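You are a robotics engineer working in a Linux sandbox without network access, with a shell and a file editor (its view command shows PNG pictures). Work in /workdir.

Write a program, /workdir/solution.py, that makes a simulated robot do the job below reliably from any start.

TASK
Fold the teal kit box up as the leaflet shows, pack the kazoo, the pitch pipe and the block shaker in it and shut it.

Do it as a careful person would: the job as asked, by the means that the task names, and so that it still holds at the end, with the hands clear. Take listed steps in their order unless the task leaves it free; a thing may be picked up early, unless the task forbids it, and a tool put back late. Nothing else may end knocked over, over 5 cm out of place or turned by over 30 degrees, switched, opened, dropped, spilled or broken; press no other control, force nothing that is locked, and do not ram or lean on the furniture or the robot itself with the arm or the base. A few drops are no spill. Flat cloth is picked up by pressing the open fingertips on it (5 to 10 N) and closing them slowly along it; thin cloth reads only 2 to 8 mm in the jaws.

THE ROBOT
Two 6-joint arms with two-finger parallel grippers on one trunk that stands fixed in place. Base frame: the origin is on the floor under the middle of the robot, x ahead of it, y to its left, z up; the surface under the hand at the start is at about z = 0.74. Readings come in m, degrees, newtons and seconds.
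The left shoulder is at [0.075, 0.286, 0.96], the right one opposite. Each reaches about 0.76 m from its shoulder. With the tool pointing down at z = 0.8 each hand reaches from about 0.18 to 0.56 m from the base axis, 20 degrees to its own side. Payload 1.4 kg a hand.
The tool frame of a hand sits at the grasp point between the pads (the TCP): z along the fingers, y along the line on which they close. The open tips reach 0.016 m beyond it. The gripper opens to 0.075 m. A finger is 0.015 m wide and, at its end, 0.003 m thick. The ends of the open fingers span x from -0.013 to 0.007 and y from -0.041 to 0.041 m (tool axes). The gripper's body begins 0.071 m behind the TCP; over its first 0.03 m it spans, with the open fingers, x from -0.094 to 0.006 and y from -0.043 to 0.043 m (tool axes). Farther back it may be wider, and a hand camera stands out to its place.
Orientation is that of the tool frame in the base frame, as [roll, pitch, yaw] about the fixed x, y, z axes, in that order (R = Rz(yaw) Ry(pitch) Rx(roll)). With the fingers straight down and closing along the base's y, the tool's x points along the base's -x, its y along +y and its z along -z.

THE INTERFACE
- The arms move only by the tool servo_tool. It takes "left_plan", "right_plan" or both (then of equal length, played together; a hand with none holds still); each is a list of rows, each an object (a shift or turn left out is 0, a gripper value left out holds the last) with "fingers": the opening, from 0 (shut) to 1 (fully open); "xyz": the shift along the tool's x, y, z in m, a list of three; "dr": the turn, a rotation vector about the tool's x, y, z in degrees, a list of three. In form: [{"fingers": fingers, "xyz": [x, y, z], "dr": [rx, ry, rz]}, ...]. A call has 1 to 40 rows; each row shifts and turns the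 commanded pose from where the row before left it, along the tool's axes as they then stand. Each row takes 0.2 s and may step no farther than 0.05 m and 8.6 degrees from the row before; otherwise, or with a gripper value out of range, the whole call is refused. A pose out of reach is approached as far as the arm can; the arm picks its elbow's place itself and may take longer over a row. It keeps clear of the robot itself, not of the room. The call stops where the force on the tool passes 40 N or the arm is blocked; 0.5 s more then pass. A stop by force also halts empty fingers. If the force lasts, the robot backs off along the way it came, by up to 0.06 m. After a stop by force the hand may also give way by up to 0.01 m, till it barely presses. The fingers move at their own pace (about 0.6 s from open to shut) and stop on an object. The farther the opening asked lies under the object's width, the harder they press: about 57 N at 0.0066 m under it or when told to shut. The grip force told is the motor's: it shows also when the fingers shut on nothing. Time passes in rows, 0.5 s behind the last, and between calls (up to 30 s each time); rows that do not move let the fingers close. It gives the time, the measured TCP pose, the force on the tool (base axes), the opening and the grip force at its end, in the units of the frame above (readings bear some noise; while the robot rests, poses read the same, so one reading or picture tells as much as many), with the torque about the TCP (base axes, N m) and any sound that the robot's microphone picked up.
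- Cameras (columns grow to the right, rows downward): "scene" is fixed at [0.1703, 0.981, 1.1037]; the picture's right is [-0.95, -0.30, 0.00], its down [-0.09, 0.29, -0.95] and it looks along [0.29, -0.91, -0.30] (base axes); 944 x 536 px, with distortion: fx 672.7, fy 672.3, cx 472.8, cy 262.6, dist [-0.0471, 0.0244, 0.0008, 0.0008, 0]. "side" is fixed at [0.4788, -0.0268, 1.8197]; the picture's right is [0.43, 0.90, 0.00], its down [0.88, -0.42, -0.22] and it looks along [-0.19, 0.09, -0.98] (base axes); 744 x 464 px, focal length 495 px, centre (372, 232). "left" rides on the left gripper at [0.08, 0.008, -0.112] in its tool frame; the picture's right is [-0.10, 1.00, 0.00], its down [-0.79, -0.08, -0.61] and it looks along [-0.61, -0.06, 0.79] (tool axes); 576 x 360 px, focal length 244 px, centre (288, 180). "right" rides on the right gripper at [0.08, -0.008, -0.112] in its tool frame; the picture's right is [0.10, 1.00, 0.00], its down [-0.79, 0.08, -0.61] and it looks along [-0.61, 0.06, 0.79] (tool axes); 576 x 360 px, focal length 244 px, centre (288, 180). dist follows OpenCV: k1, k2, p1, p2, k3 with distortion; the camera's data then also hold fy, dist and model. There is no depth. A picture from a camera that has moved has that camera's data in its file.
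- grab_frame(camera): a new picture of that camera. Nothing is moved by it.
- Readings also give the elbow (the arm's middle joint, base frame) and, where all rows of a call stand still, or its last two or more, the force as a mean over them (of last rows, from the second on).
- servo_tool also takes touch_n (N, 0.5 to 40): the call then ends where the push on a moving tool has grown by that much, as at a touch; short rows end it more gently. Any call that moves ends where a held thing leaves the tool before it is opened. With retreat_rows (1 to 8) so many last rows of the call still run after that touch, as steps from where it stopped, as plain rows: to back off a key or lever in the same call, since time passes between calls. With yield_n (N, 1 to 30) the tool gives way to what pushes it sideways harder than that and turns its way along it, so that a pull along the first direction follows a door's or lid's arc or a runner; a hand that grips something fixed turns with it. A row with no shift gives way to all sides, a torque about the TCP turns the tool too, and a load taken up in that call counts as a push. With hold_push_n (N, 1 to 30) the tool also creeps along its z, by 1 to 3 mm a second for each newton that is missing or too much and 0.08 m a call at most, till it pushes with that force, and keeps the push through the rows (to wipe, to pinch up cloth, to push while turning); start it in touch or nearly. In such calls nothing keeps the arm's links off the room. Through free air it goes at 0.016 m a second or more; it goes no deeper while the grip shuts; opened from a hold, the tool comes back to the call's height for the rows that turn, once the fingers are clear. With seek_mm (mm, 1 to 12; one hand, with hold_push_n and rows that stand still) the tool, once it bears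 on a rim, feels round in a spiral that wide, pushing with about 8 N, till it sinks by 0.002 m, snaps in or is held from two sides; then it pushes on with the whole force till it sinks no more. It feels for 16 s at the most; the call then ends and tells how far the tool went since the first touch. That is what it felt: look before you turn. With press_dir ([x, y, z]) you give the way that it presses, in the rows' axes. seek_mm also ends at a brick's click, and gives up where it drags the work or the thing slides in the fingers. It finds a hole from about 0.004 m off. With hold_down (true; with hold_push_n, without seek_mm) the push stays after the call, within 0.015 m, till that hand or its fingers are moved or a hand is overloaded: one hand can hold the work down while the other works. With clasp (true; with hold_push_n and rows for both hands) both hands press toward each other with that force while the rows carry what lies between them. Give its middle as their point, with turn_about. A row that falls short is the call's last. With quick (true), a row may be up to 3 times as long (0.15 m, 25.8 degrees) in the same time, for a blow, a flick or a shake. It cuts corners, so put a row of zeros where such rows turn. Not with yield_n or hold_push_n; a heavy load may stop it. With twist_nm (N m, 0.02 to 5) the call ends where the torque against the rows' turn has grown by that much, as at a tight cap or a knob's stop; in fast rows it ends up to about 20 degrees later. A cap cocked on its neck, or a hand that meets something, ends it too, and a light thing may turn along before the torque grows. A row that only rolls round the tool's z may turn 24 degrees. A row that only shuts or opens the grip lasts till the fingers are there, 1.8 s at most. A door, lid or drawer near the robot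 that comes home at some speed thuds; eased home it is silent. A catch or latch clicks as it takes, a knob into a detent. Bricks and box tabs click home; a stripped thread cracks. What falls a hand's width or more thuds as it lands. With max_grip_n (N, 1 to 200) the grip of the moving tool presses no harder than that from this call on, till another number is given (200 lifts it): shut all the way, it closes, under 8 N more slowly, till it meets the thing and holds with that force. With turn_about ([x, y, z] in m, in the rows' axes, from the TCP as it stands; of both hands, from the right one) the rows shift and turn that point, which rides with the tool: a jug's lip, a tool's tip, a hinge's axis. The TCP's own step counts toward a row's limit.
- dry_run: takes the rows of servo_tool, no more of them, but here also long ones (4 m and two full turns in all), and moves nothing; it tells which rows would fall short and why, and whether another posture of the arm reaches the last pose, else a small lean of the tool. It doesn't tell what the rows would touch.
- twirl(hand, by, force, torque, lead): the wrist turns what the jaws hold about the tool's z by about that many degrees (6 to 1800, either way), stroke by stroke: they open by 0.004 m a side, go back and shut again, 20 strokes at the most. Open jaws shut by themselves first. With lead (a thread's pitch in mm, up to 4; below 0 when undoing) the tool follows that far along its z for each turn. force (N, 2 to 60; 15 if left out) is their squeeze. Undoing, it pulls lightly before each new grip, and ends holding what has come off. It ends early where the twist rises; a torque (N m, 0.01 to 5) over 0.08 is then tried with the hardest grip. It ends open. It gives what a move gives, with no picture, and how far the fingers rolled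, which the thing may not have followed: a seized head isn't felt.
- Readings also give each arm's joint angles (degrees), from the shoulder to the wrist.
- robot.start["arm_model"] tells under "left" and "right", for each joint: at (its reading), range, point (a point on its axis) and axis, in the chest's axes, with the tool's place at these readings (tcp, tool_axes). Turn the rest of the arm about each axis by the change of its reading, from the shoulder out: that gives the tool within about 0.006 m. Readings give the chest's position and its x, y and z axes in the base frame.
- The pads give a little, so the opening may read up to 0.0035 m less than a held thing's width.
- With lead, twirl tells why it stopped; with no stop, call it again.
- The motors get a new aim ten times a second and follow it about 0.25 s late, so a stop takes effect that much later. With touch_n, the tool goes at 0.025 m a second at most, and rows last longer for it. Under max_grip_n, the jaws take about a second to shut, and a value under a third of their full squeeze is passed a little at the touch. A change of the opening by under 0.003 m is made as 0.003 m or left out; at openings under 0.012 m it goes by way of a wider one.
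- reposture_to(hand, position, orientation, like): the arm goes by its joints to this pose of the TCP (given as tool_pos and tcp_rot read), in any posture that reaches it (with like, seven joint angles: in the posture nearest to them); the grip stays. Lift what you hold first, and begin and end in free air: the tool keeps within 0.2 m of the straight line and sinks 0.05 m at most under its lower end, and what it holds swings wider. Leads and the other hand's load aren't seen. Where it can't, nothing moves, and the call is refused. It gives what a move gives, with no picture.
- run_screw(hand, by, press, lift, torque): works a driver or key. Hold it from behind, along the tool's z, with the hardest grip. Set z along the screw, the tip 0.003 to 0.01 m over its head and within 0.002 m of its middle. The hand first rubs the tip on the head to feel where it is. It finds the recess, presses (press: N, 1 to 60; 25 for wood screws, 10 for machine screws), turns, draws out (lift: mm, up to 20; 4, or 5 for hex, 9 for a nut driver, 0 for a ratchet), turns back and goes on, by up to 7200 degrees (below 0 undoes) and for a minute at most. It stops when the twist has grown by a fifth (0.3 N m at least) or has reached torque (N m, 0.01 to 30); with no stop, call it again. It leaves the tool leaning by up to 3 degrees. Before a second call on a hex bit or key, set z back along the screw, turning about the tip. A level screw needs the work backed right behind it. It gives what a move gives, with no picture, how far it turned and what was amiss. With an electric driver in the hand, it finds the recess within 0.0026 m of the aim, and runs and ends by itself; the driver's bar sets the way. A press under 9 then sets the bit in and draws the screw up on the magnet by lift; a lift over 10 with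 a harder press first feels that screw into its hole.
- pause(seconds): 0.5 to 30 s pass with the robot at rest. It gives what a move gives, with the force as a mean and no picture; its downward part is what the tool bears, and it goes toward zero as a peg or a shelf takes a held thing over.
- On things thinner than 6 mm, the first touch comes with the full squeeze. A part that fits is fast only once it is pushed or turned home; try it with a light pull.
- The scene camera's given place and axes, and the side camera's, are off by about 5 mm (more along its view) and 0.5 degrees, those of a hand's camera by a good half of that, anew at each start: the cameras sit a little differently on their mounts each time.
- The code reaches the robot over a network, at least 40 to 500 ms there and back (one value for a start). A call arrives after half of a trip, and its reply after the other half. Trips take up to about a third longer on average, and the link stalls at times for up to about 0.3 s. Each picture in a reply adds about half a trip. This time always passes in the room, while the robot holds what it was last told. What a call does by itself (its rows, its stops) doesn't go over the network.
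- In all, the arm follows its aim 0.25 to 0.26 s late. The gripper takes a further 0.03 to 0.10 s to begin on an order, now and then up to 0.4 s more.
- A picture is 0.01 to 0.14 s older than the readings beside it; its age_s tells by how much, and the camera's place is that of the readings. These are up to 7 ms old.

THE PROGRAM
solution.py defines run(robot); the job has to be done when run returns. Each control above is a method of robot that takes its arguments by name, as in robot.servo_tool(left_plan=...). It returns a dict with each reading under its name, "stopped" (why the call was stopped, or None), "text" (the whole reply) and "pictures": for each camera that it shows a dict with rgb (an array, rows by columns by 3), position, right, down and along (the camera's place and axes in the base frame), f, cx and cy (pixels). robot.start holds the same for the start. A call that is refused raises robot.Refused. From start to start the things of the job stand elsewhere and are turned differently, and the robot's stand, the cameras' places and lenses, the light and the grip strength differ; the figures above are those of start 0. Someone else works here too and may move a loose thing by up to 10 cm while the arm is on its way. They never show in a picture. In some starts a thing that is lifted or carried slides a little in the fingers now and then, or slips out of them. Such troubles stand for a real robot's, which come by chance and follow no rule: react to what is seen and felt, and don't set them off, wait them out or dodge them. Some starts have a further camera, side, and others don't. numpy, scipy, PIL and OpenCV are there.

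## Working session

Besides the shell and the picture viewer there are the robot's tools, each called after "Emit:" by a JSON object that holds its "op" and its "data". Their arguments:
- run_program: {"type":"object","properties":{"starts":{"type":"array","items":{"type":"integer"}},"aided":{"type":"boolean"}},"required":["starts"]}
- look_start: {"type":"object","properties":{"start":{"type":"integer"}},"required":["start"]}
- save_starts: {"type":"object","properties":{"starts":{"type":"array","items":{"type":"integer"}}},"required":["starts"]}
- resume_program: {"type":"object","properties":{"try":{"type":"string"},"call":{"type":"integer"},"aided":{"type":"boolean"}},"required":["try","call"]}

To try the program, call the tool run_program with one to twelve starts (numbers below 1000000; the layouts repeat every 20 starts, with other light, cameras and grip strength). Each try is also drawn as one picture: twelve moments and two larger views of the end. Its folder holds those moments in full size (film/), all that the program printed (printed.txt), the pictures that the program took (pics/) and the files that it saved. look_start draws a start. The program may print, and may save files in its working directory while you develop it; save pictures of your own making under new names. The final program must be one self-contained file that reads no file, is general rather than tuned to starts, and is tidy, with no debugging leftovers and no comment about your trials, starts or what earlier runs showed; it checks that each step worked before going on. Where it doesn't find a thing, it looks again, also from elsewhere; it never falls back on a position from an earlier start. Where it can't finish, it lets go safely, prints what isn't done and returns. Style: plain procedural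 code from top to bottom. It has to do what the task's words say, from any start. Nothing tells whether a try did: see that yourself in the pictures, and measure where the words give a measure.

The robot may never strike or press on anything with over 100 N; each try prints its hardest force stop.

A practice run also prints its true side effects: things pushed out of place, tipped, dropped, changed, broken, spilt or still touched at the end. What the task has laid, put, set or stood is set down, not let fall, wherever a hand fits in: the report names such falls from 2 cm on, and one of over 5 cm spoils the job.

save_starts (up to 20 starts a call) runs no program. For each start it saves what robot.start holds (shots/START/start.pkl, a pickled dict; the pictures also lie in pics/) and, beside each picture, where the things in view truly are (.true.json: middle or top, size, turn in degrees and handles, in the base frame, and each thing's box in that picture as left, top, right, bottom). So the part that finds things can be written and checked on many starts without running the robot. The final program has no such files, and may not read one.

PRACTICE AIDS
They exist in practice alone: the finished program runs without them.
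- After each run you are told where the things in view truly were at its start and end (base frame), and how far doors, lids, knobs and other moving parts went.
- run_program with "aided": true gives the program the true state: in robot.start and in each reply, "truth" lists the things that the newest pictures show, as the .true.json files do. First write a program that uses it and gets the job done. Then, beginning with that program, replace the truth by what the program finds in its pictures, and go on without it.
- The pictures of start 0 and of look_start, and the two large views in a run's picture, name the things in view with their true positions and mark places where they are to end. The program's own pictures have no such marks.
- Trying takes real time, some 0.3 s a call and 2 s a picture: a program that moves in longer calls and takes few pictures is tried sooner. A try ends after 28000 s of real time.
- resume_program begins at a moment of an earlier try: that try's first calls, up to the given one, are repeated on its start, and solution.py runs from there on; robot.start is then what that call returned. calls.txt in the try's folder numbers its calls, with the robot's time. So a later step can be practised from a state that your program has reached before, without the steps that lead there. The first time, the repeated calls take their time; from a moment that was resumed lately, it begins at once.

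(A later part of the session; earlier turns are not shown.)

```bash
cd /workdir && cat src/e_pack.py src/f_main.py
```

```text
# ---------------------------------------------------------------- packing and shutting

SEATS = {'kazoo': (-40, 2), 'pitch pipe': (24, -40), 'block shaker': (22, 31)}   # in the box, lengthwise along its y
CARRY = 62           # mm by which a carried instrument is lifted
# Angles of the back wall, the lid and its flap at which they come to rest, from wide open to shut.
LID_STATES = [(38, 0, 50), (45, 22, 50), (48, 52, 50), (68, 54, 50), (84, 56, 50), (85, 68, 50), (88, 82, 70), (88, 92, 88)]
SLANT = turn([0, -20, 0])   # of the carrying hand, which keeps its broad fingers clear of the box's back


def grip_on(name, place):
    """Place and orientation of the right hand's fingertips round an instrument, and the hand's yaw."""
    p = np.array([*place[:2], floor_under(place) + 3]) * MM + TABLE_Z * UP
    radial = np.degrees(np.arctan2(*outward('right', p)[1::-1]))
    off = (place[2] - radial + 90) % 180 - 90
    offs = (0, -radial) if name == 'pitch pipe' else (off, off - 180 * np.sign(off))
    leans = sorted(product((0, 8, -8, 16, -16, 24, -24), range(-30, 56, 5)), key=lambda lean: 3 * abs(lean[0]) + abs(lean[1]))
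    for (side, back), off in product(leans, offs):
        R = aim(radial + off) @ SLANT @ turn([0, back, 0]) @ turn([side, 0, 0])
        if all(reaches('right', p + shift * MM, R) for shift in (0, CARRY * UP, -45 * R[:, 2])):
            return p + abs(R[2, 1]) * (ITEMS[name][1] / 2 + 10) * MM * UP, R, radial + off
    raise Failed(f'the {name} is out of reach')


def awkward(R, yaw):
    """Whether a grip is far from the slant that suits the box."""
    side, back, _ = turn_of((aim(yaw) @ SLANT).T @ R)
    return abs(side) > 4 or not -12 < back < 7


def floor_under(place):
    """Height (mm) of what an instrument at this place lies on: the box's floor, or the table."""
    origin, axes = box_frame()
    return CARD if (abs((place[:2] - origin[:2] / MM) @ axes[:2, :2]) < 83).all() else 0


def hover_over(name):
    """Bring the right hand over an instrument, measure from there where it lies now, and tell the grip on it.

    The view is turned only so far along the table, which glares in that direction.
    """
    for limit, sidestep in ((35, 0), (35, 20), (0, -40), (70, 40), (35, -20), (0, 0)):
        if S['items'].get(name) is None:
            survey([name], sidestep)
        place, S['items'][name] = S['items'][name], None
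        if place is None:
            continue
        if gap_of('right') < 70:
            lift('right', 60, 75)
        p, R, yaw = grip_on(name, place)
        view = turn([0, 0, np.clip(yaw, -limit - 20, limit) - yaw]) @ R
        above = p - 0.08 * view[:, 2]
        travel('right', (above, leant('right', [above], view), 75, NO_PUSH))
        S['items'][name] = seen = spot_item(name, [grab('right')], place[:2], 150, 1.5)
        if seen is not None:
            shift = np.r_[(seen - place)[:2], 0]
            turned = 0 if name == 'pitch pipe' else (seen[2] - place[2] + 90) % 180 - 90
            if np.linalg.norm(shift) < 15 and abs(turned) < 12:
                return p + shift * MM, turn([0, 0, turned]) @ R, yaw + turned
    raise Failed(f'the {name} is not to be found')


def take(name, p, R):
    """Pick up the instrument under the right hand with this grip; tell the fingertips' height (mm) over its base."""
    width = ITEMS[name][1]
    wide = min(75, width + 24)
    travel('right', (p + CARRY * MM * UP, R, None, NO_PUSH))
    move(step=15, grip=200, right=[(p - back * MM * R[:, 2], R, wide, NO_PUSH) for back in (45, 32)])
    settle('right')
    move(step=6, right=[(p, R, wide, NO_PUSH)])
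    if abs(close_on('right', 18) - width) > 7:
        raise Failed(f'the fingers missed the {name}')
    S['source'] = p, R
    move(step=10, right=[(p + CARRY * MM * UP, R, None, NO_PUSH)])
    return (p[2] - TABLE_Z) / MM - floor_under(p / MM)


def set_down(p, R):
    """Carry what the right hand holds to a place, lower it till it stands, and let go."""
    held = gap_of('right')
    over = np.r_[p[:2], S['hand']['right']['goal'][0][2]]
    move(step=18, right=[(over, R, None, NO_PUSH)])
    settle('right')
    if gap_of('right') < held - 8:
        raise Failed('an instrument slipped from the fingers')
    move(step=8, right=[(p + 0.008 * UP, R, None, NO_PUSH)])
    move(step=3, rest=2, right=[(p - 0.0005 * UP, R, None, NO_PUSH)])
    S['source'] = None
    move(step=12, grip=200, right=[(p, R, held + 12, NO_PUSH)] * 3 + [(p - 0.04 * R[:, 2], R, None, NO_PUSH)])
    lift('right', 90)


def set_aside(name):
    """Move an instrument to a bare spot of the table that is in easy reach and out of the blank's way."""
    others = [place[:2] for other, place in S['items'].items() if other != name and place is not None]
    spots = [spot for spot in bare_spots(survey([])) if all(np.linalg.norm(spot - other) > 95 for other in others)]
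    if not spots:
        raise Failed(f'there is no room to set the {name} aside')
    p, R, yaw = hover_over(name)
    p = np.r_[spots[0], take(name, p, R)] * MM + TABLE_Z * UP
    turns = sorted(range(-90, 91, 15), key=lambda degrees: abs(yaw + degrees - 10))
    for degrees in turns:
        if all(reaches('right', p + z * UP, turn([0, 0, degrees]) @ R) for z in (0, CARRY * MM)):
            set_down(p, turn([0, 0, degrees]) @ R)
            S['items'][name] = np.r_[spots[0], yaw + degrees]
            return
    raise Failed(f'the {name} cannot be set aside')


def spine_of(name):
    """Points (mm) along an instrument's middle, up to half its width from its ends, where it was last seen."""
    (length, width, _), place = ITEMS[name], S['items'][name]
    return place[:2] + np.outer([-1, 0, 1], turn([0, 0, place[2]])[:2, 0]) * (length - width) / 2


def in_the_way(name):
    """Whether the blank would come near an instrument as it slides to where it is folded."""
    first = S['est'][BOX]
    for share in np.linspace(0.2, 1, 9):
        x, y, yaw = first + share * (np.array([min(WORK_X, S['room'] - 152), FRONT_Y, 0]) - first)
        rim = RIM[:, :2] @ turn([0, 0, yaw])[:2, :2].T + (x, y)
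        if np.linalg.norm(rim[:, None] - spine_of(name), axis=2).min() < ITEMS[name][1] / 2 + 32 * share:
            return True
    return False


def make_room():
    """Set aside the instruments that lie in the way of the folding."""
    for name in sorted(ITEMS, key=lambda name: S['items'][name][0] if S['items'].get(name) is not None else 0):
        if S['items'].get(name) is not None and in_the_way(name):
            set_aside(name)
    park('right')


def lies_in_box(name):
    origin, axes = box_frame()
    spine = (spine_of(name) - origin[:2] / MM) @ axes[:2, :2]
    return (abs(spine - [0, 9]) < np.array([79, 86]) - ITEMS[name][1] / 2).all()


def look_into_box():
    """Measure the box's place from the right hand, and tell which instruments lie on its floor."""
    picture = look('right', at((0, -45, 105), aim(90, (8, 0))))
    places = {name: spot_item(name, [picture], S['est'][BOX][:2], 130, 1.5) for name in ITEMS}
    seen = {name: place for name, place in places.items() if place is not None and floor_under(place)}
    S['items'].update(seen)
    return [name for name in seen if lies_in_box(name)]


def pack():
    """Set the instruments down in the box, one after the other, till all three are seen in it."""
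    park('left')
    for _ in range(7):
        packed = look_into_box()
        for name in (name for name in SEATS if name not in packed):
            p, R, yaw = hover_over(name)
            if not lies_in_box(name):
                break
        else:
            return
        if awkward(R, yaw):
            set_aside(name)
            p, R, yaw = hover_over(name)
        height = take(name, p, R)
        half_turned, R = (turn([0, 0, share * (90 - yaw)]) @ R for share in (0.5, 1))
        before = at((SEATS[name][0], -120, CARRY + height), R)
        move(step=18, right=[((S['hand']['right']['goal'][0] + before[0]) / 2, half_turned, None, NO_PUSH), before])
        measure_box(grab('right'))
        p, R, *_ = at((*SEATS[name], CARD + height), R)
        set_down(p, R)
        S['items'][name] = np.r_[p[:2] / MM, S['est'][BOX][2] + 90]
    raise Failed(f'the {name} does not come to lie in the box')


def behind_lid(wall, lid, up, lean, clear=0):
    """The left hand's shut fingers against the lid's outside, so far up from its crease."""
    return at(on_panel('lid', (0, 131.6 + up, -3.5 - clear), {'back wall': wall, 'lid': lid}), aim(0, (lean, 0)), 0)


def astride_hinge(lid, gap=72, lean=None, push=(0, 0)):
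    """The left hand with one finger on the lid and the other behind the upright back wall."""
    front = on_panel('lid', (0, 197 + (lid - 60) / 5, -1), {'back wall': 90, 'lid': lid})
    R = aim(0, (lid - 97 if lean is None else lean, 0))
    return at(front + R[:, 1] * (gap / 2 + 1.5), R, gap, (0, *push))


def before_flap(y, z, push=0):
    """The right hand's shut fingers, with the corner that faces the box at this place."""
    return at((0, y - 2.5, z - 1.5), aim(0, (30, 0)), 0, (0, push, 0))


def bring_lid_over():
    """Sweep the back wall upright and the lid two thirds down from behind, and keep them so with the left hand."""
    wall, lid = angle('back wall'), angle('lid')
    if lid < 20:
        park('right')
        box_may_have_moved(6, 1)
        look_over_box()
        park('left')
    look('right', at((-10, -135, 110), aim(25, (25, 0))))
    if wall + lid < 135:
        hold_front_wall()
    S['loose'] = 'back wall'
    beyond = np.array([S['est'][BOX][0], LID_Y + 310, 190]) * MM + TABLE_Z * UP
    travel('left', (beyond, leant('left', [beyond], aim(0, (-25, 0))), 0, NO_PUSH))
    sweep = [(55, 5, 115, -48), (62, 10, 105, -45), (62, 12, 55, -45), (75, 22, 55, -40), (91, 35, 55, -35)]
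    sweep, up = (sweep, 120) if lid < 20 else ([(85, min(lid, 50), 25, -40)], 25)
    move(step=15, left=[behind_lid(wall, lid, up, -45, 70), behind_lid(wall, lid, up, -50, 15)])
    move(step=6, left=[behind_lid(wall, lid, up, -50)] + [behind_lid(max(wall, b), *rest) for b, *rest in sweep]
         + [behind_lid(91, 50, 62, -30), behind_lid(91, 62, 62, -26)])
    move(step=2.5, left=[astride_hinge(60, gap, -24) for gap in np.linspace(4, 75, 16)])
    move(step=3, angle=2, left=[astride_hinge(60, 75)])
    if holds('right'):
        move(step=8, right=[at(xyz, aim(0, (40, 0)), 0) for xyz in ((0, -81, 48), (0, -95, 58), (0, -135, 90))])
    insist('left', [astride_hinge(66, push=(-1, -0.5))], step=2)
    S['angles'].update({'back wall': 90, 'lid': 65, 'lid flap': FLAP_REST})


def press_lid(z, push):
    """Bring the right hand's fingertips down to this height over the lid's front edge; tell how high they stop."""
    def pose(height, newtons=0):
        return at((0, -73, height), aim(0, (3, 0)), 14, (0, 0, -newtons))

    move(step=8, right=[pose(110)])
    insist('right', [pose(z), pose(z, push)], step=3, rest=1)
    return tip_in_box('right')[2]


def tuck_flap_in(z):
    """Lead the flap into the box with a fingertip, which clings to its face, and press the lid down to this height.

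    The fingertip comes down along the lid's arc, bends the flap square and lowers it; while the flap's
    edge lands on the front wall, it bends the flap further. How far in it gets tells whether another go
    should meet the flap nearer to its crease or to its edge.
    """
    def on_flap(lid):
        return before_flap(*on_panel('lid flap', (0, S['flap_spot'], -1.5), {**S['angles'], 'lid': lid})[1:])

    move(step=12, right=[before_flap(-135, 150), on_flap(48)])
    settle('right')
    move(step=5, right=[on_flap(lid) for lid in (54, 60, 65, 70)])
    for y, height, push in ((-66, 76, 2), (-62, 69, 3), (-58, 67, 4)):
        move(step=2.5, rest=1, right=[before_flap(y, height, push)], left=[astride_hinge(70, push=(-push, 0))])
        move(step=3, rest=1, right=[before_flap(y + 1, 54, push)])
        if tip_in_box('right')[2] < 62:
            break
    S['flap_spot'] = np.clip(S['flap_spot'] + (-4 if tip_in_box('right')[1] > y - 3 else 5), 310, 324)
    insist('left', [astride_hinge(84, push=(-1.5, -1))], step=2, angle=2)
    move(step=5, right=[before_flap(-90, 57), before_flap(-125, 60), before_flap(-125, 110)])
    press_lid(z, 3)
    wait(8)
    lift('right', 110)
    move(step=12, right=[before_flap(-135, 150)])
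    insist('left', [astride_hinge(84, 75)], step=5)
    lift('left', 130)
    park('left')
    wait(8)
    S['angles'].update({'back wall': 88, 'lid': 92, 'lid flap': 88})


def lid_opening():
    """Tell by how many degrees the lid stands open.

    The right hand looks from the front, clear of a lid that has sprung up. A lid that is down is
    then measured from behind, where its front edge shows against the table.
    """
    S['loose'] = 'back wall'
    box_may_have_moved(8, 2)
    picture = look('right', at((0, -135, 150), aim(85, (30, 0))))
    S['angles'].update(best_cover(picture, *camera_in_box(picture), ['back wall', 'lid', 'lid flap'], LID_STATES))
    if angle('lid') > 75:
        S['loose'] = None
        park('right')
        look('left', at((0, 150, 150), aim(-85, (-40, 0))), 'lid')
        park('left')
    return 180 - angle('back wall', 'lid')


def shut():
    """Shut the lid, and see that it stays shut.

    The lid is pressed flush only once it holds by itself, for that would flatten a flap that has stayed outside.
    """
    opening = lid_opening() if S['loose'] else 180 - angle('back wall')
    for z in (55, 55, 52, 48):
        if opening > 8:
            bring_lid_over()
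            tuck_flap_in(z)
            opening = lid_opening()
        if opening <= 8:
            travel('right', before_flap(-125, 130))
            press_lid(48, 7)
            wait(10)
            lift('right', 120)
            opening = lid_opening()
            if opening < 3.5:
                return
    raise Failed('the lid does not stay shut')


# ---------------------------------------------------------------- the job

# Views from which each hand learns its arm's offsets: shift from the box's middle (mm), and orientation.
VIEWS = {'left': [((-20, 60, 170), aim(0)), ((0, 100, 110), aim(-70)), ((0, 20, 100), aim(55))],
         'right': [((-10, -70, 170), aim(30)), ((0, -90, 100), aim(90, (15, 0))), ((-20, -100, 100), aim(0, (10, 10))),
                   ((10, -80, 110), aim(-55))]}


def get_bearings():
    """Find the blank, learn from it where the hands truly are, and find the instruments and the free table."""
    pictures = [grab(camera) for camera in S['robot'].start['pictures']]
    park('right')
    for xy in ((330, 250), (330, 20), (450, 150), None):
        if find_box(pictures):
            break
        if xy is None:
            raise Failed('the box is not to be seen')
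        pictures.append(look_down_on('left', *xy, 0))
    middle = np.array([np.clip(S['est'][BOX][0], 320, 420), S['est'][BOX][1], 0])
    for hand, views in VIEWS.items():
        pictures = [look(hand, ((middle + shift) * MM + TABLE_Z * UP, R)) for shift, R in views]
        if hand == 'left':
            S['room'] = free_table_beyond(pictures)
            park('left')
    survey(list(ITEMS))


def let_go():
    """Put back what the right hand carries, open both hands and take them out of the way."""
    for hand in reversed(HANDS):
        with suppress(Failed):
            if hand == 'right' and S['source'] and gap_of(hand) > 10:
                set_down(*S['source'])
        with suppress(Failed):
            lift(hand, 120, min(75, gap_of(hand) + 20) if gap_of(hand) > 0.5 else None)
        try:
            park(hand)
        except Failed as why:
            print(f'The {hand} hand is not clear: {why}.')
    S['source'] = None
    box_may_have_moved(8, 3)


STEPS = [('find the box and the instruments', get_bearings),
         ('make room for the folding', make_room),
         ('fold the sides up', raise_sides),
         ('fold the front ears in', fold_front_ears),
         ('fold the back ears in', fold_back_ears),
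         ('crease the inner wall', crease_inner_wall),
         ('fold the front wall up', raise_front_wall),
         ('lock the inner wall', lock_front_wall),
         ("fold the lid's wings and flap up", raise_wings_and_flap),
         ('square the back ears', square_back_ears),
         ('fold the back wall up', raise_back_wall),
         ('pack the instruments', pack),
         ('shut the lid', shut)]


def run(robot):
    begin(robot)
    for number, (what, step) in enumerate(STEPS):
        for attempt in range(6):
            S['again'] = attempt > 0
            try:
                step()
                break
            except Failed as why:
                print(f'Trying to {what}: {why}.')
                let_go()
        else:
            print('Not done: ' + '; '.join(what for what, _ in STEPS[number:]) + '.')
            return
    print('The box is folded, packed and shut.')
```

View /workdir/runs/116_start236/film.png

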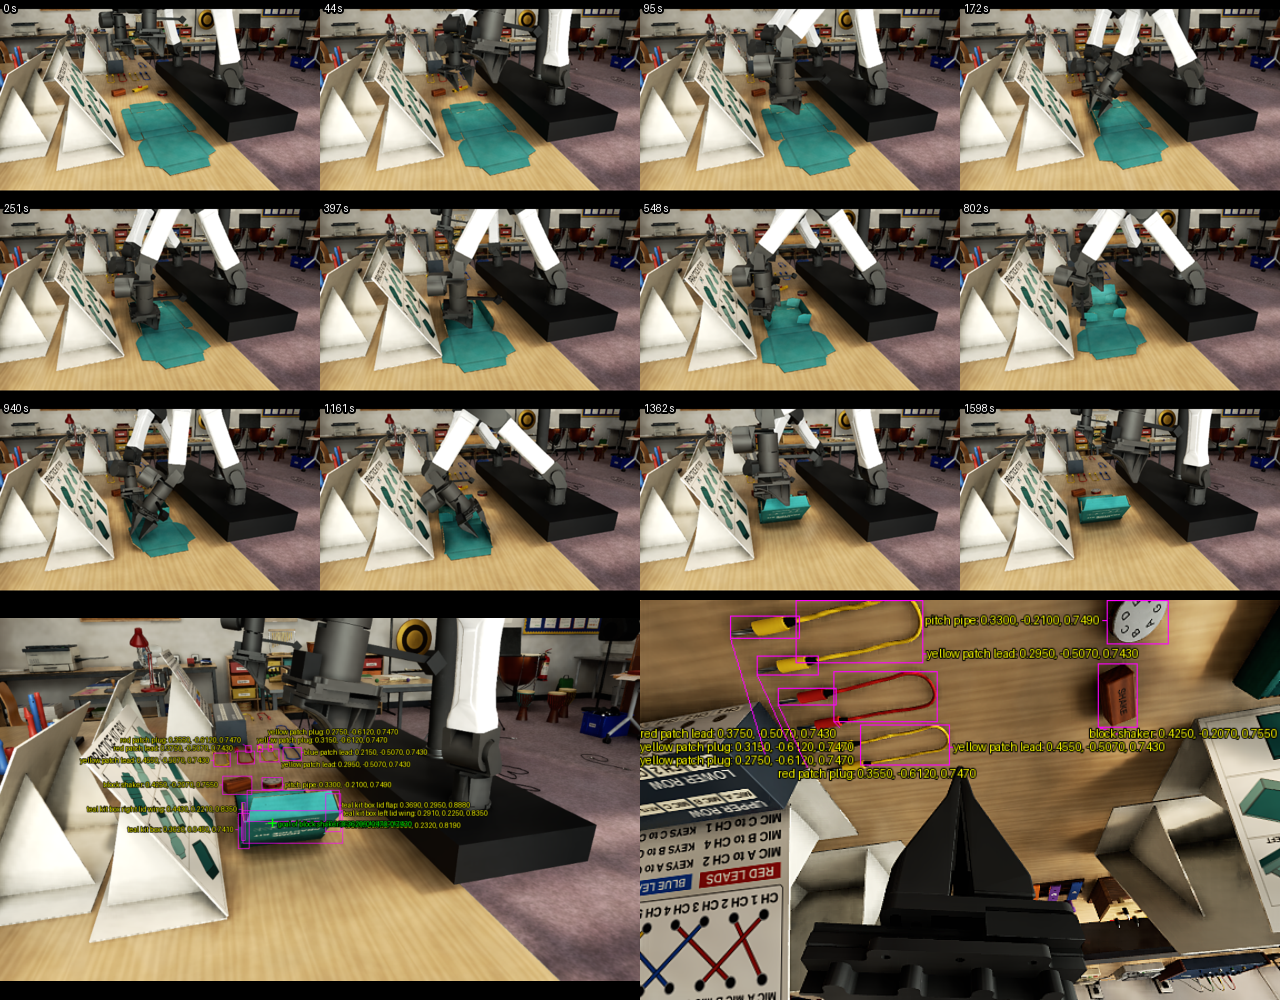

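```bash
cd /workdir && cat mont.py; cat t2.sh; cat src/a_core.py
```

```text
import sys,glob
from PIL import Image,ImageDraw
def mont(files,out,cols=3,w=576,crop=None):
    ims=[]
    for f in files:
        im=Image.open(f).convert('RGB')
        if crop: im=im.crop(crop)
        im=im.resize((w,int(im.height*w/im.width)),Image.LANCZOS)
        ImageDraw.Draw(im).text((3,3),f.split('/')[-1],fill=(255,255,0))
        ims.append(im)
    h=max(i.height for i in ims)
    W=Image.new('RGB',(w*cols,h*((len(ims)+cols-1)//cols)))
    for k,i in enumerate(ims):W.paste(i,((k%cols)*w,(k//cols)*h))
    W.save(out)
if __name__=='__main__':
    a=sys.argv[1:];crop=None
    if a[0].startswith('crop='):crop=tuple(map(int,a.pop(0)[5:].split(',')))
    mont(a[2:],'/workdir/my/m.png',int(a[0]),int(a[1]),crop)
#!/bin/bash
# t2.sh DIR FROMCALL [TO]
./tr.sh runs/$1 | awk -v a=$2 -v b=${3:-9999} '$1>=a && $1<=b' | sed 's/stopped in row.*left the tool.*/SLIP/; s/ [0-9]*s / /' | cut -c1-140
grep -E "ERR|TEXT.*reach" runs/$1/log.txt | cut -c1-260
"""Fold the teal kit box up, pack the kazoo, the pitch pipe and the block shaker in it, and shut it.

The hands' cameras fit a model of the blank to its edges. That tells where the box stands, how far each crease
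is bent, and by how much the arms' readings are off. The steps of the job are listed in STEPS, at the end.
"""
import re
from contextlib import suppress
from itertools import product

import cv2
import numpy as np
from scipy.ndimage import map_coordinates
from scipy.spatial.transform import Rotation

HANDS = ('left', 'right')
MM = 0.001
TABLE_Z = 0.74
JOINTS = [0, 1, 3, 4, 5, 6]                               # the six real joints among the seven readings
FRICTION_LAG = np.array([0.25, 0.8, 0.35, 0.25, 0.4, 0.35])  # degrees by which a moving joint trails its aim
STIFFNESS = np.array([70, 68, 70, 16, 10, 10.0])          # N m per radian by which a joint is held off its aim
SAG = np.array([0, 0.05, 0.1, 0.25, 0.03, 0])             # degrees of unread give per N m of weight
ERRORS = np.array([1, 1, 1.5, 2.5, 2.2, 3.5, 3, 3, 3, 0.3, 0.3, 0.3, 3, 3, 3])   # usual sizes of an arm's part of est
TIP = np.array([0, 0, 0.018])                             # fingertip in the tool frame
ROOT = np.array([-0.087, 0, -0.057])                      # corner of the fingers' broad roots
HAND_CORNERS = [np.array(corner) * MM for corner in product((-94, 100), (-50, 50), (-90, -200))]  # from the fingertips
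UP = np.array([0, 0, 1.0])
NO_PUSH = np.zeros(3)
WORK_X, FRONT_Y, LID_Y = 365, 100, 40                     # mm: where the box is slid to fold its front, and then its lid

# What the program knows. est holds, per hand, six joint offsets (degrees), the camera's shift (mm) and
# turn (degrees) on its mount and the shift (mm) of the arm's base, and then the box's x, y (mm) and yaw (degrees).
S = {}
CAL = {'left': slice(0, 15), 'right': slice(15, 30)}
BOX = slice(30, 33)


class Failed(Exception):
    """A step could not be done."""


class Stopped(Failed):
    """A move was stopped by a jolt, or because the fingers lost touch with what was between them."""


# ---------------------------------------------------------------- geometry

def turn(v):
    """Rotation matrix of a rotation vector given in degrees."""
    return cv2.Rodrigues(np.radians(np.asarray(v, float)))[0]


def turn_of(R):
    """Rotation vector, in degrees, of a rotation matrix."""
    return Rotation.from_matrix(R).as_rotvec(degrees=True)


def unit(v):
    v = np.asarray(v, float)
    return v / np.linalg.norm(v)


def aim(yaw, lean=(0, 0)):
    """Tool orientation: fingers down, camera looking towards yaw, then turned about x and y by lean."""
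    return turn([lean[0], lean[1], 0]) @ turn([0, 0, yaw]) @ np.diag([-1.0, 1, -1])


def box_frame(place=None):
    """Origin (middle of the box's floor, on the table) and axes of the box; its +y points to the lid."""
    x, y, yaw = S['est'][BOX] if place is None else place
    return np.array([x * MM, y * MM, TABLE_Z]), turn([0, 0, yaw])


def at(xyz, R, fingers=None, push=(0, 0, 0)):
    """A waypoint from the fingertips' place (mm), orientation, opening (mm) and push (N) in the box's frame."""
    origin, axes = box_frame()
    return origin + axes @ np.asarray(xyz, float) * MM, axes @ R, fingers, axes @ push


# ---------------------------------------------------------------- arms

def load_arm(start, hand):
    model = start['arm_model'][hand]
    chest, axes = np.array(start['chest position']), np.array(start['chest axes']).T
    return {'at': np.array(model['at'])[JOINTS], 'range': np.array(model['range'])[JOINTS],
            'point': np.array(model['point'])[JOINTS] @ axes.T + chest,
            'axis': np.array([axes @ unit(model['axis'][j]) for j in JOINTS]),
            'tcp': axes @ model['tcp'] + chest,
            'R': Rotation.from_matrix(axes @ np.array(model['tool_axes']).T).as_matrix()}


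def forward(hand, q):
    """TCP position and orientation, and the joints' points and axes, at the joint angles q."""
    arm = S['arm'][hand]
    R, t, points, axes = np.eye(3), np.zeros(3), [], []
    for point, axis, angle in zip(arm['point'], arm['axis'], q - arm['at']):
        points.append(R @ point + t)
        axes.append(R @ axis)
        Q = turn(axis * angle)
        t, R = R @ (point - Q @ point) + t, R @ Q
    return R @ arm['tcp'] + t, R @ arm['R'], np.array(points), np.array(axes)


def inverse(hand, p, R, q, limits=None):
    """Joint angles near q for a TCP pose, and by how much (m) they miss it."""
    limits = S['arm'][hand]['range'] + [-2, 2] if limits is None else limits
    q = np.array(q, float)
    for _ in range(40):
        here, axes_here, points, axes = forward(hand, q)
        miss = np.r_[p - here, 0.1 * np.radians(turn_of(R @ axes_here.T))]
        if np.linalg.norm(miss) < 2e-5:
            break
        J = np.r_[np.cross(axes, here - points).T, 0.1 * axes.T]
        J *= np.where(J.T @ miss < 0, q > limits[:, 0], q < limits[:, 1])   # a joint at its end can't help
        step = np.degrees(np.linalg.solve(J.T @ J + 1e-5 * np.eye(6), J.T @ miss))
        q = np.clip(q + step * min(1, 15 / (abs(step).max() + 1e-9)), limits[:, 0], limits[:, 1])
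    return q, np.linalg.norm(miss)


def offsets(hand, q, est=None):
    """True joint angles less the read ones: a fixed part and the give under the arm's weight."""
    p, R, points, axes = forward(hand, q)
    weights = [((points[1] + points[2]) / 2, 13, 2), ((points[2] + points[3]) / 2, 10, 3),
               (points[4], 5, 4), (p + R @ [-0.044, 0, -0.12], 10, 6)]
    torque = np.zeros(6)
    for where, newtons, joints in weights:
        arms = where - points[:joints]
        torque[:joints] += newtons * (arms[:, 0] * axes[:joints, 1] - arms[:, 1] * axes[:joints, 0])
    return (S['est'] if est is None else est)[CAL[hand]][:6] + SAG * torque


def true_forward(hand, q, est=None):
    """Like forward, but where the arm truly stands at the joint readings q."""
    p, R, points, axes = forward(hand, q + offsets(hand, q, est))
    shift = (S['est'] if est is None else est)[CAL[hand]][12:] * MM
    return p + shift, R, points + shift, axes


def read_pose(hand):
    reply = S['reply']
    return (np.array(reply[hand + '_tool_pos']),
            Rotation.from_euler('xyz', reply[hand + '_tcp_rot'], degrees=True).as_matrix())


def read_joints(hand):
    return inverse(hand, *read_pose(hand), np.array(S['reply'][hand + '_joint angles'])[JOINTS])[0]


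def tip_pose(hand):
    """Where the fingertips truly are, in the base frame."""
    p, R = true_forward(hand, read_joints(hand))[:2]
    return p + R @ TIP, R


def tip_in_box(hand):
    origin, axes = box_frame()
    return (tip_pose(hand)[0] - origin) @ axes / MM


def gap_of(hand):
    return S['reply'][hand + '_finger_gap'] / MM


def joints_for(hand, p, R, q):
    """The joint readings at which the fingertips truly have this pose."""
    tcp, shift = p - R @ TIP - S['est'][CAL[hand]][12:] * MM, offsets(hand, q)
    true, miss = inverse(hand, tcp, R, q + shift, S['arm'][hand]['range'] + shift[:, None] + [1.5, -1.5])
    return true - offsets(hand, true), miss


def take_up(hand):
    """Start counting the hand's commands from where it stands."""
    q = read_joints(hand)
    S['hand'][hand] = {'command': read_pose(hand), 'goal': tip_pose(hand), 'push': NO_PUSH, 'q': q,
                       'lead': np.zeros(6), 'travels': 0}


def resync(hand, gain):
    """In free air, take this share of the joints' error for an error in where the command lies; tell it as joint angles."""
    state = S['hand'][hand]
    aimed = state['q'] + FRICTION_LAG * state['lead'] + gain * (read_joints(hand) - state['q'])
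    state['command'] = forward(hand, aimed)[:2]
    return aimed


def expect_errors(hand):
    """The joints may be off by degrees, but the base is then shifted so that the tool reads about true in front of it."""
    arm = S['arm'][hand]
    q = inverse(hand, np.array([0.4, 0.9 * arm['point'][0][1], 0.85]), aim(0), arm['at'])[0]
    p, _, points, axes = forward(hand, q)
    effect = np.eye(15)
    effect[12:, :6] = -np.radians(np.cross(axes, p - points)).T / MM
    S['est'][CAL[hand]][12:] = effect[12:, :6] @ offsets(hand, q)
    S['cov'][CAL[hand], CAL[hand]] = effect @ np.diag(ERRORS ** 2) @ effect.T


def begin(robot):
    S.update(robot=robot, reply=robot.start, arm={hand: load_arm(robot.start, hand) for hand in HANDS}, hand={},
             bearing=dict.fromkeys(HANDS, TIP), est=np.zeros(33), cov=np.zeros((33, 33)), mounted=[],
             angles={}, landing={}, clicks=0, loose=None, items={}, source=None, flap_spot=316, again=False)
    for hand in HANDS:
        expect_errors(hand)
        take_up(hand)
    box_may_have_moved(30, 8)


def row_to(hand, q, fingers, longest=1):
    """The row that takes the hand's command towards the joint angles q, by at most so many times a row's limit."""
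    state = S['hand'][hand]
    p0, R0 = state['command']
    p, R = forward(hand, q)[:2]
    shift, twist = R0.T @ (p - p0), turn_of(R0.T @ R)
    share = longest / max(longest, np.linalg.norm(shift) / 0.049, np.linalg.norm(twist) / 8.5)
    row = {'xyz': (share * shift).tolist(), 'dr': (share * twist).tolist()}
    if fingers is not None:
        row['fingers'] = float(np.clip(fingers / 75, 0, 1))
    state['command'] = p0 + share * (p - p0), R0 @ turn(share * twist)
    return row


def step_to(hand, q, fingers, push):
    """The row to the joint angles q, with each joint aimed ahead by what friction and the push hold it back."""
    state = S['hand'][hand]
    p, R, points, axes = true_forward(hand, q)
    give = np.degrees(np.cross(axes, p + R @ S['bearing'][hand] - points) @ push / STIFFNESS)
    state['lead'] = np.clip(state['lead'] + (q - state['q']) / 0.2, -1, 1)
    state.update(q=q, goal=(p + R @ TIP, R), push=push)
    return row_to(hand, q + FRICTION_LAG * state['lead'] + give, fingers)


def solve(hand, poses):
    """Joint angles and openings along these fingertip poses; a hand that stands at a joint's end may stay there."""
    q, path = S['hand'][hand]['q'], []
    slack = 0.004 + joints_for(hand, *S['hand'][hand]['goal'], q)[1]
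    for p, R, fingers, push in poses:
        q, miss = joints_for(hand, p, R, q)
        if miss > slack:
            raise Failed(f'the {hand} hand cannot reach {p.round(3).tolist()}')
        path.append((q, fingers, push))
    return path


def play(paths, grip=None):
    """Send joint paths of equal length, 40 rows to a call."""
    for first in range(0, len(next(iter(paths.values()))), 40):
        send({hand: [step_to(hand, *row) for row in path[first:first + 40]] for hand, path in paths.items()}, grip)


def travel(hand, *waypoints):
    """Go through free air by the joints."""
    q0, path = S['hand'][hand]['q'], []
    for q, fingers, push in solve(hand, waypoints):
        n = int(np.ceil(max(np.linalg.norm((q - q0) * [1.2, 1.2, 1, 0, 0, 0]) / 3.5, abs(q - q0).sum() / 8, abs(q - q0).max() / 5.5, 0.1)))
        path += [(q0 + (q - q0) * i / n, fingers, push) for i in range(1, n + 1)]
        q0 = q
    play({hand: path})
    S['hand'][hand]['travels'] += 1
    resync(hand, max(0.2, 1 / S['hand'][hand]['travels']))


def move(step=30, angle=6, rest=0, grip=None, **paths):
    """Move one hand or both together through waypoints (position, orientation, opening in mm or None)."""
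    legs = max(len(path) for path in paths.values())
    last = {hand: (*S['hand'][hand]['goal'], S['hand'][hand]['push']) for hand in paths}
    poses = {hand: [] for hand in paths}
    for k in range(legs):
        ends = {hand: path[min(k, len(path) - 1)] for hand, path in paths.items()}
        turns = {hand: turn_of(last[hand][1].T @ ends[hand][1]) for hand in paths}
        n = int(np.ceil(max(max(np.linalg.norm(ends[hand][0] - last[hand][0]) / MM / step,
                                np.linalg.norm(turns[hand]) / angle,
                                np.linalg.norm(ends[hand][3] - last[hand][2]) / 3, 0.1) for hand in paths)))
        for hand, (p, R, fingers, push) in ends.items():
            p0, R0, push0 = last[hand]
            poses[hand] += [(p0 + (p - p0) * s, R0 @ turn(turns[hand] * s), fingers, push0 + (push - push0) * s)
                            for s in np.arange(1, n + 1) / n]
            last[hand] = p, R, push
    play({hand: solve(hand, poses[hand] + poses[hand][-1:] * rest) for hand in paths}, grip)


def insist(hand, waypoints, **how):
    """Move through waypoints, and go on after the stops that the springy card sets off."""
    for waypoint in waypoints:
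        for _ in range(4):
            try:
                move(**how, **{hand: [waypoint]})
                break
            except Stopped:
                pass


def listen(reply):
    """Keep a call's readings, and count the clicks that it heard."""
    S['reply'] = reply
    S['clicks'] += sum(line.count('click') for line in reply['text'].splitlines() if 'heard' in line)
    return reply


def send(rows, grip=None):
    """Make one call. A stop also takes the push off a hand that holds the box, so that is put on again."""
    limit = {} if grip is None else {'max_grip_n': grip}
    try:
        reply = listen(S['robot'].servo_tool(**{hand + '_plan': plan for hand, plan in rows.items()}, **limit))
        shortfalls = [float(metres) for metres in re.findall(r'short by ([\d.]+) m', reply['text'])]
        stop, trouble = reply['stopped'], max(shortfalls, default=0) > 0.012 and 'out of reach'
        for hand in rows:
            if f'{hand} hand out of reach' in reply['text']:   # the robot counts on from the turn that it has reached
                S['hand'][hand].update(command=(S['hand'][hand]['command'][0], read_pose(hand)[1]), travels=0)
    except S['robot'].Refused as why:
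        stop, trouble = None, why
    if stop or trouble:
        pushes = {hand: S['hand'][hand]['push'] for hand in HANDS if stop and hand not in rows and holds(hand)}
        for hand in HANDS if stop else rows:
            take_up(hand)
        for hand, push in pushes.items():
            move(**{hand: [(*S['hand'][hand]['goal'], None, push)]})
        raise (Stopped if stop else Failed)(f'a move was cut short ({stop or trouble})')


def wait(seconds):
    listen(S['robot'].pause(seconds=seconds))


def settle(hand):
    """In free air, trim the command till the fingertips stand as near their goal as the sticking joints allow."""
    state = S['hand'][hand]
    for _ in range(3):
        if np.linalg.norm(tip_pose(hand)[0] - state['goal'][0]) < 2.5 * MM:
            break
        error, aimed = state['q'] - read_joints(hand), resync(hand, 0.6)
        state['lead'] = np.where(abs(error) > 0.35, np.sign(error), state['lead'])
        change = state['q'] + FRICTION_LAG * state['lead'] - aimed
        send({hand: [row_to(hand, aimed + share * change, None) for share in (0.3, 0.6, 0.85, 1)]})


def close_on(hand, newtons):
    """Shut the fingers with this force, and tell the opening (mm) at which they stop."""
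    for _ in range(3):
        before = gap_of(hand)
        try:
            send({hand: [{'fingers': 0}]}, newtons)
        except Stopped:
            continue
        if abs(gap_of(hand) - before) < 0.5:
            break
    return gap_of(hand)


def outward(hand, p):
    """The level direction from the arm's base to a place."""
    return unit([*(p - S['arm'][hand]['point'][0])[:2], 0])


def clears_trunk(hand, p, R):
    """Whether the hand, as open as it is now, keeps clear of the robot's body in this pose; near it, the robot is asked."""
    if min((p + R @ corner)[0] for corner in HAND_CORNERS) > 0.24:
        return True
    state = S['hand'][hand]
    command, q = state['command'], joints_for(hand, p - [0.01, 0, 0.004], R, state['q'])[0]
    rows = [row_to(hand, state['q'] + (q - state['q']) * i / 9, 75, 10) for i in range(1, 10)]
    state['command'] = command
    return not re.search(r'short: row [\d, ]*9', S['robot'].dry_run(**{hand + '_plan': rows})['text'])


def reaches(hand, p, R):
    """Whether the arm takes this pose with room to spare, neither stretched nor cramped."""
    wrist = p - 0.2 * R[:, 2] - S['arm'][hand]['point'][0]
    return (np.linalg.norm(wrist[:2]) > 0.22
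            and joints_for(hand, p + 0.012 * outward(hand, p), R, S['hand'][hand]['q'])[1] < 0.0005
            and clears_trunk(hand, p, R))


def leant(hand, places, R):
    """The orientation R, leant to or from the arm's base as little as lets it reach all these places."""
    across = np.cross(outward(hand, np.mean(places, 0)), UP)
    for lean in sorted(range(-44, 70, 4), key=abs):
        if all(reaches(hand, p, turn(across * lean) @ R) for p in places):
            return turn(across * lean) @ R
    raise Failed(f'the {hand} hand cannot reach {places[0].round(3).tolist()}')


def tipped(hand, waypoints):
    """The least turn, about the line on which the fingers close, that brings these waypoints within reach."""
    for degrees in (0, -5, 5, -10, 10, -15, 15, -20, 20, -25, -30):
        if all(reaches(hand, p, R @ turn([0, degrees, 0])) for p, R, *_ in waypoints):
            return turn([0, degrees, 0])
    raise Failed(f'the {hand} hand cannot reach {waypoints[0][0].round(3).tolist()}')


def lift(hand, height=75, fingers=None):
    """Take the push off and go straight up till the fingertips are at least this high."""
    p, R = S['hand'][hand]['goal']
    above = np.r_[p[:2], max(p[2], TABLE_Z + height * MM)]
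    insist(hand, [(p, R, fingers, NO_PUSH)], grip=200, rest=0 if fingers is None else 2)
    S['bearing'][hand] = TIP
    insist(hand, [(above, leant(hand, [above], R), fingers, NO_PUSH)], step=15)


def park(hand):
    """Take a hand up and out to its own side."""
    side = 1 if hand == 'left' else -1
    if S['hand'][hand]['goal'][0][2] < TABLE_Z + 0.07:
        lift(hand, 90)
    travel(hand, (np.array([0.32, side * 0.42, 0.98]), aim(side * 15, (0, -10)), 0, NO_PUSH))


def holds(hand):
    return S['hand'][hand]['push'][2] < -5


def hold_down(hand, xyz, R, newtons=13):
    """Press the shut fingertips on a spot of the box, and leave them there."""
    places = [at(np.add(xyz, (0, 0, z)), R)[0] for z in (75, 10, 0)]
    R = leant(hand, places, at(xyz, R)[1])
    travel(hand, (places[0], R, 0, NO_PUSH))
    move(step=15, **{hand: [(places[1], R, 0, NO_PUSH)]})
    settle(hand)
    move(step=3, **{hand: [(places[2], R, 0, -push * UP) for push in (0, 1.5, 3, 3, 4.5, newtons)]})
```

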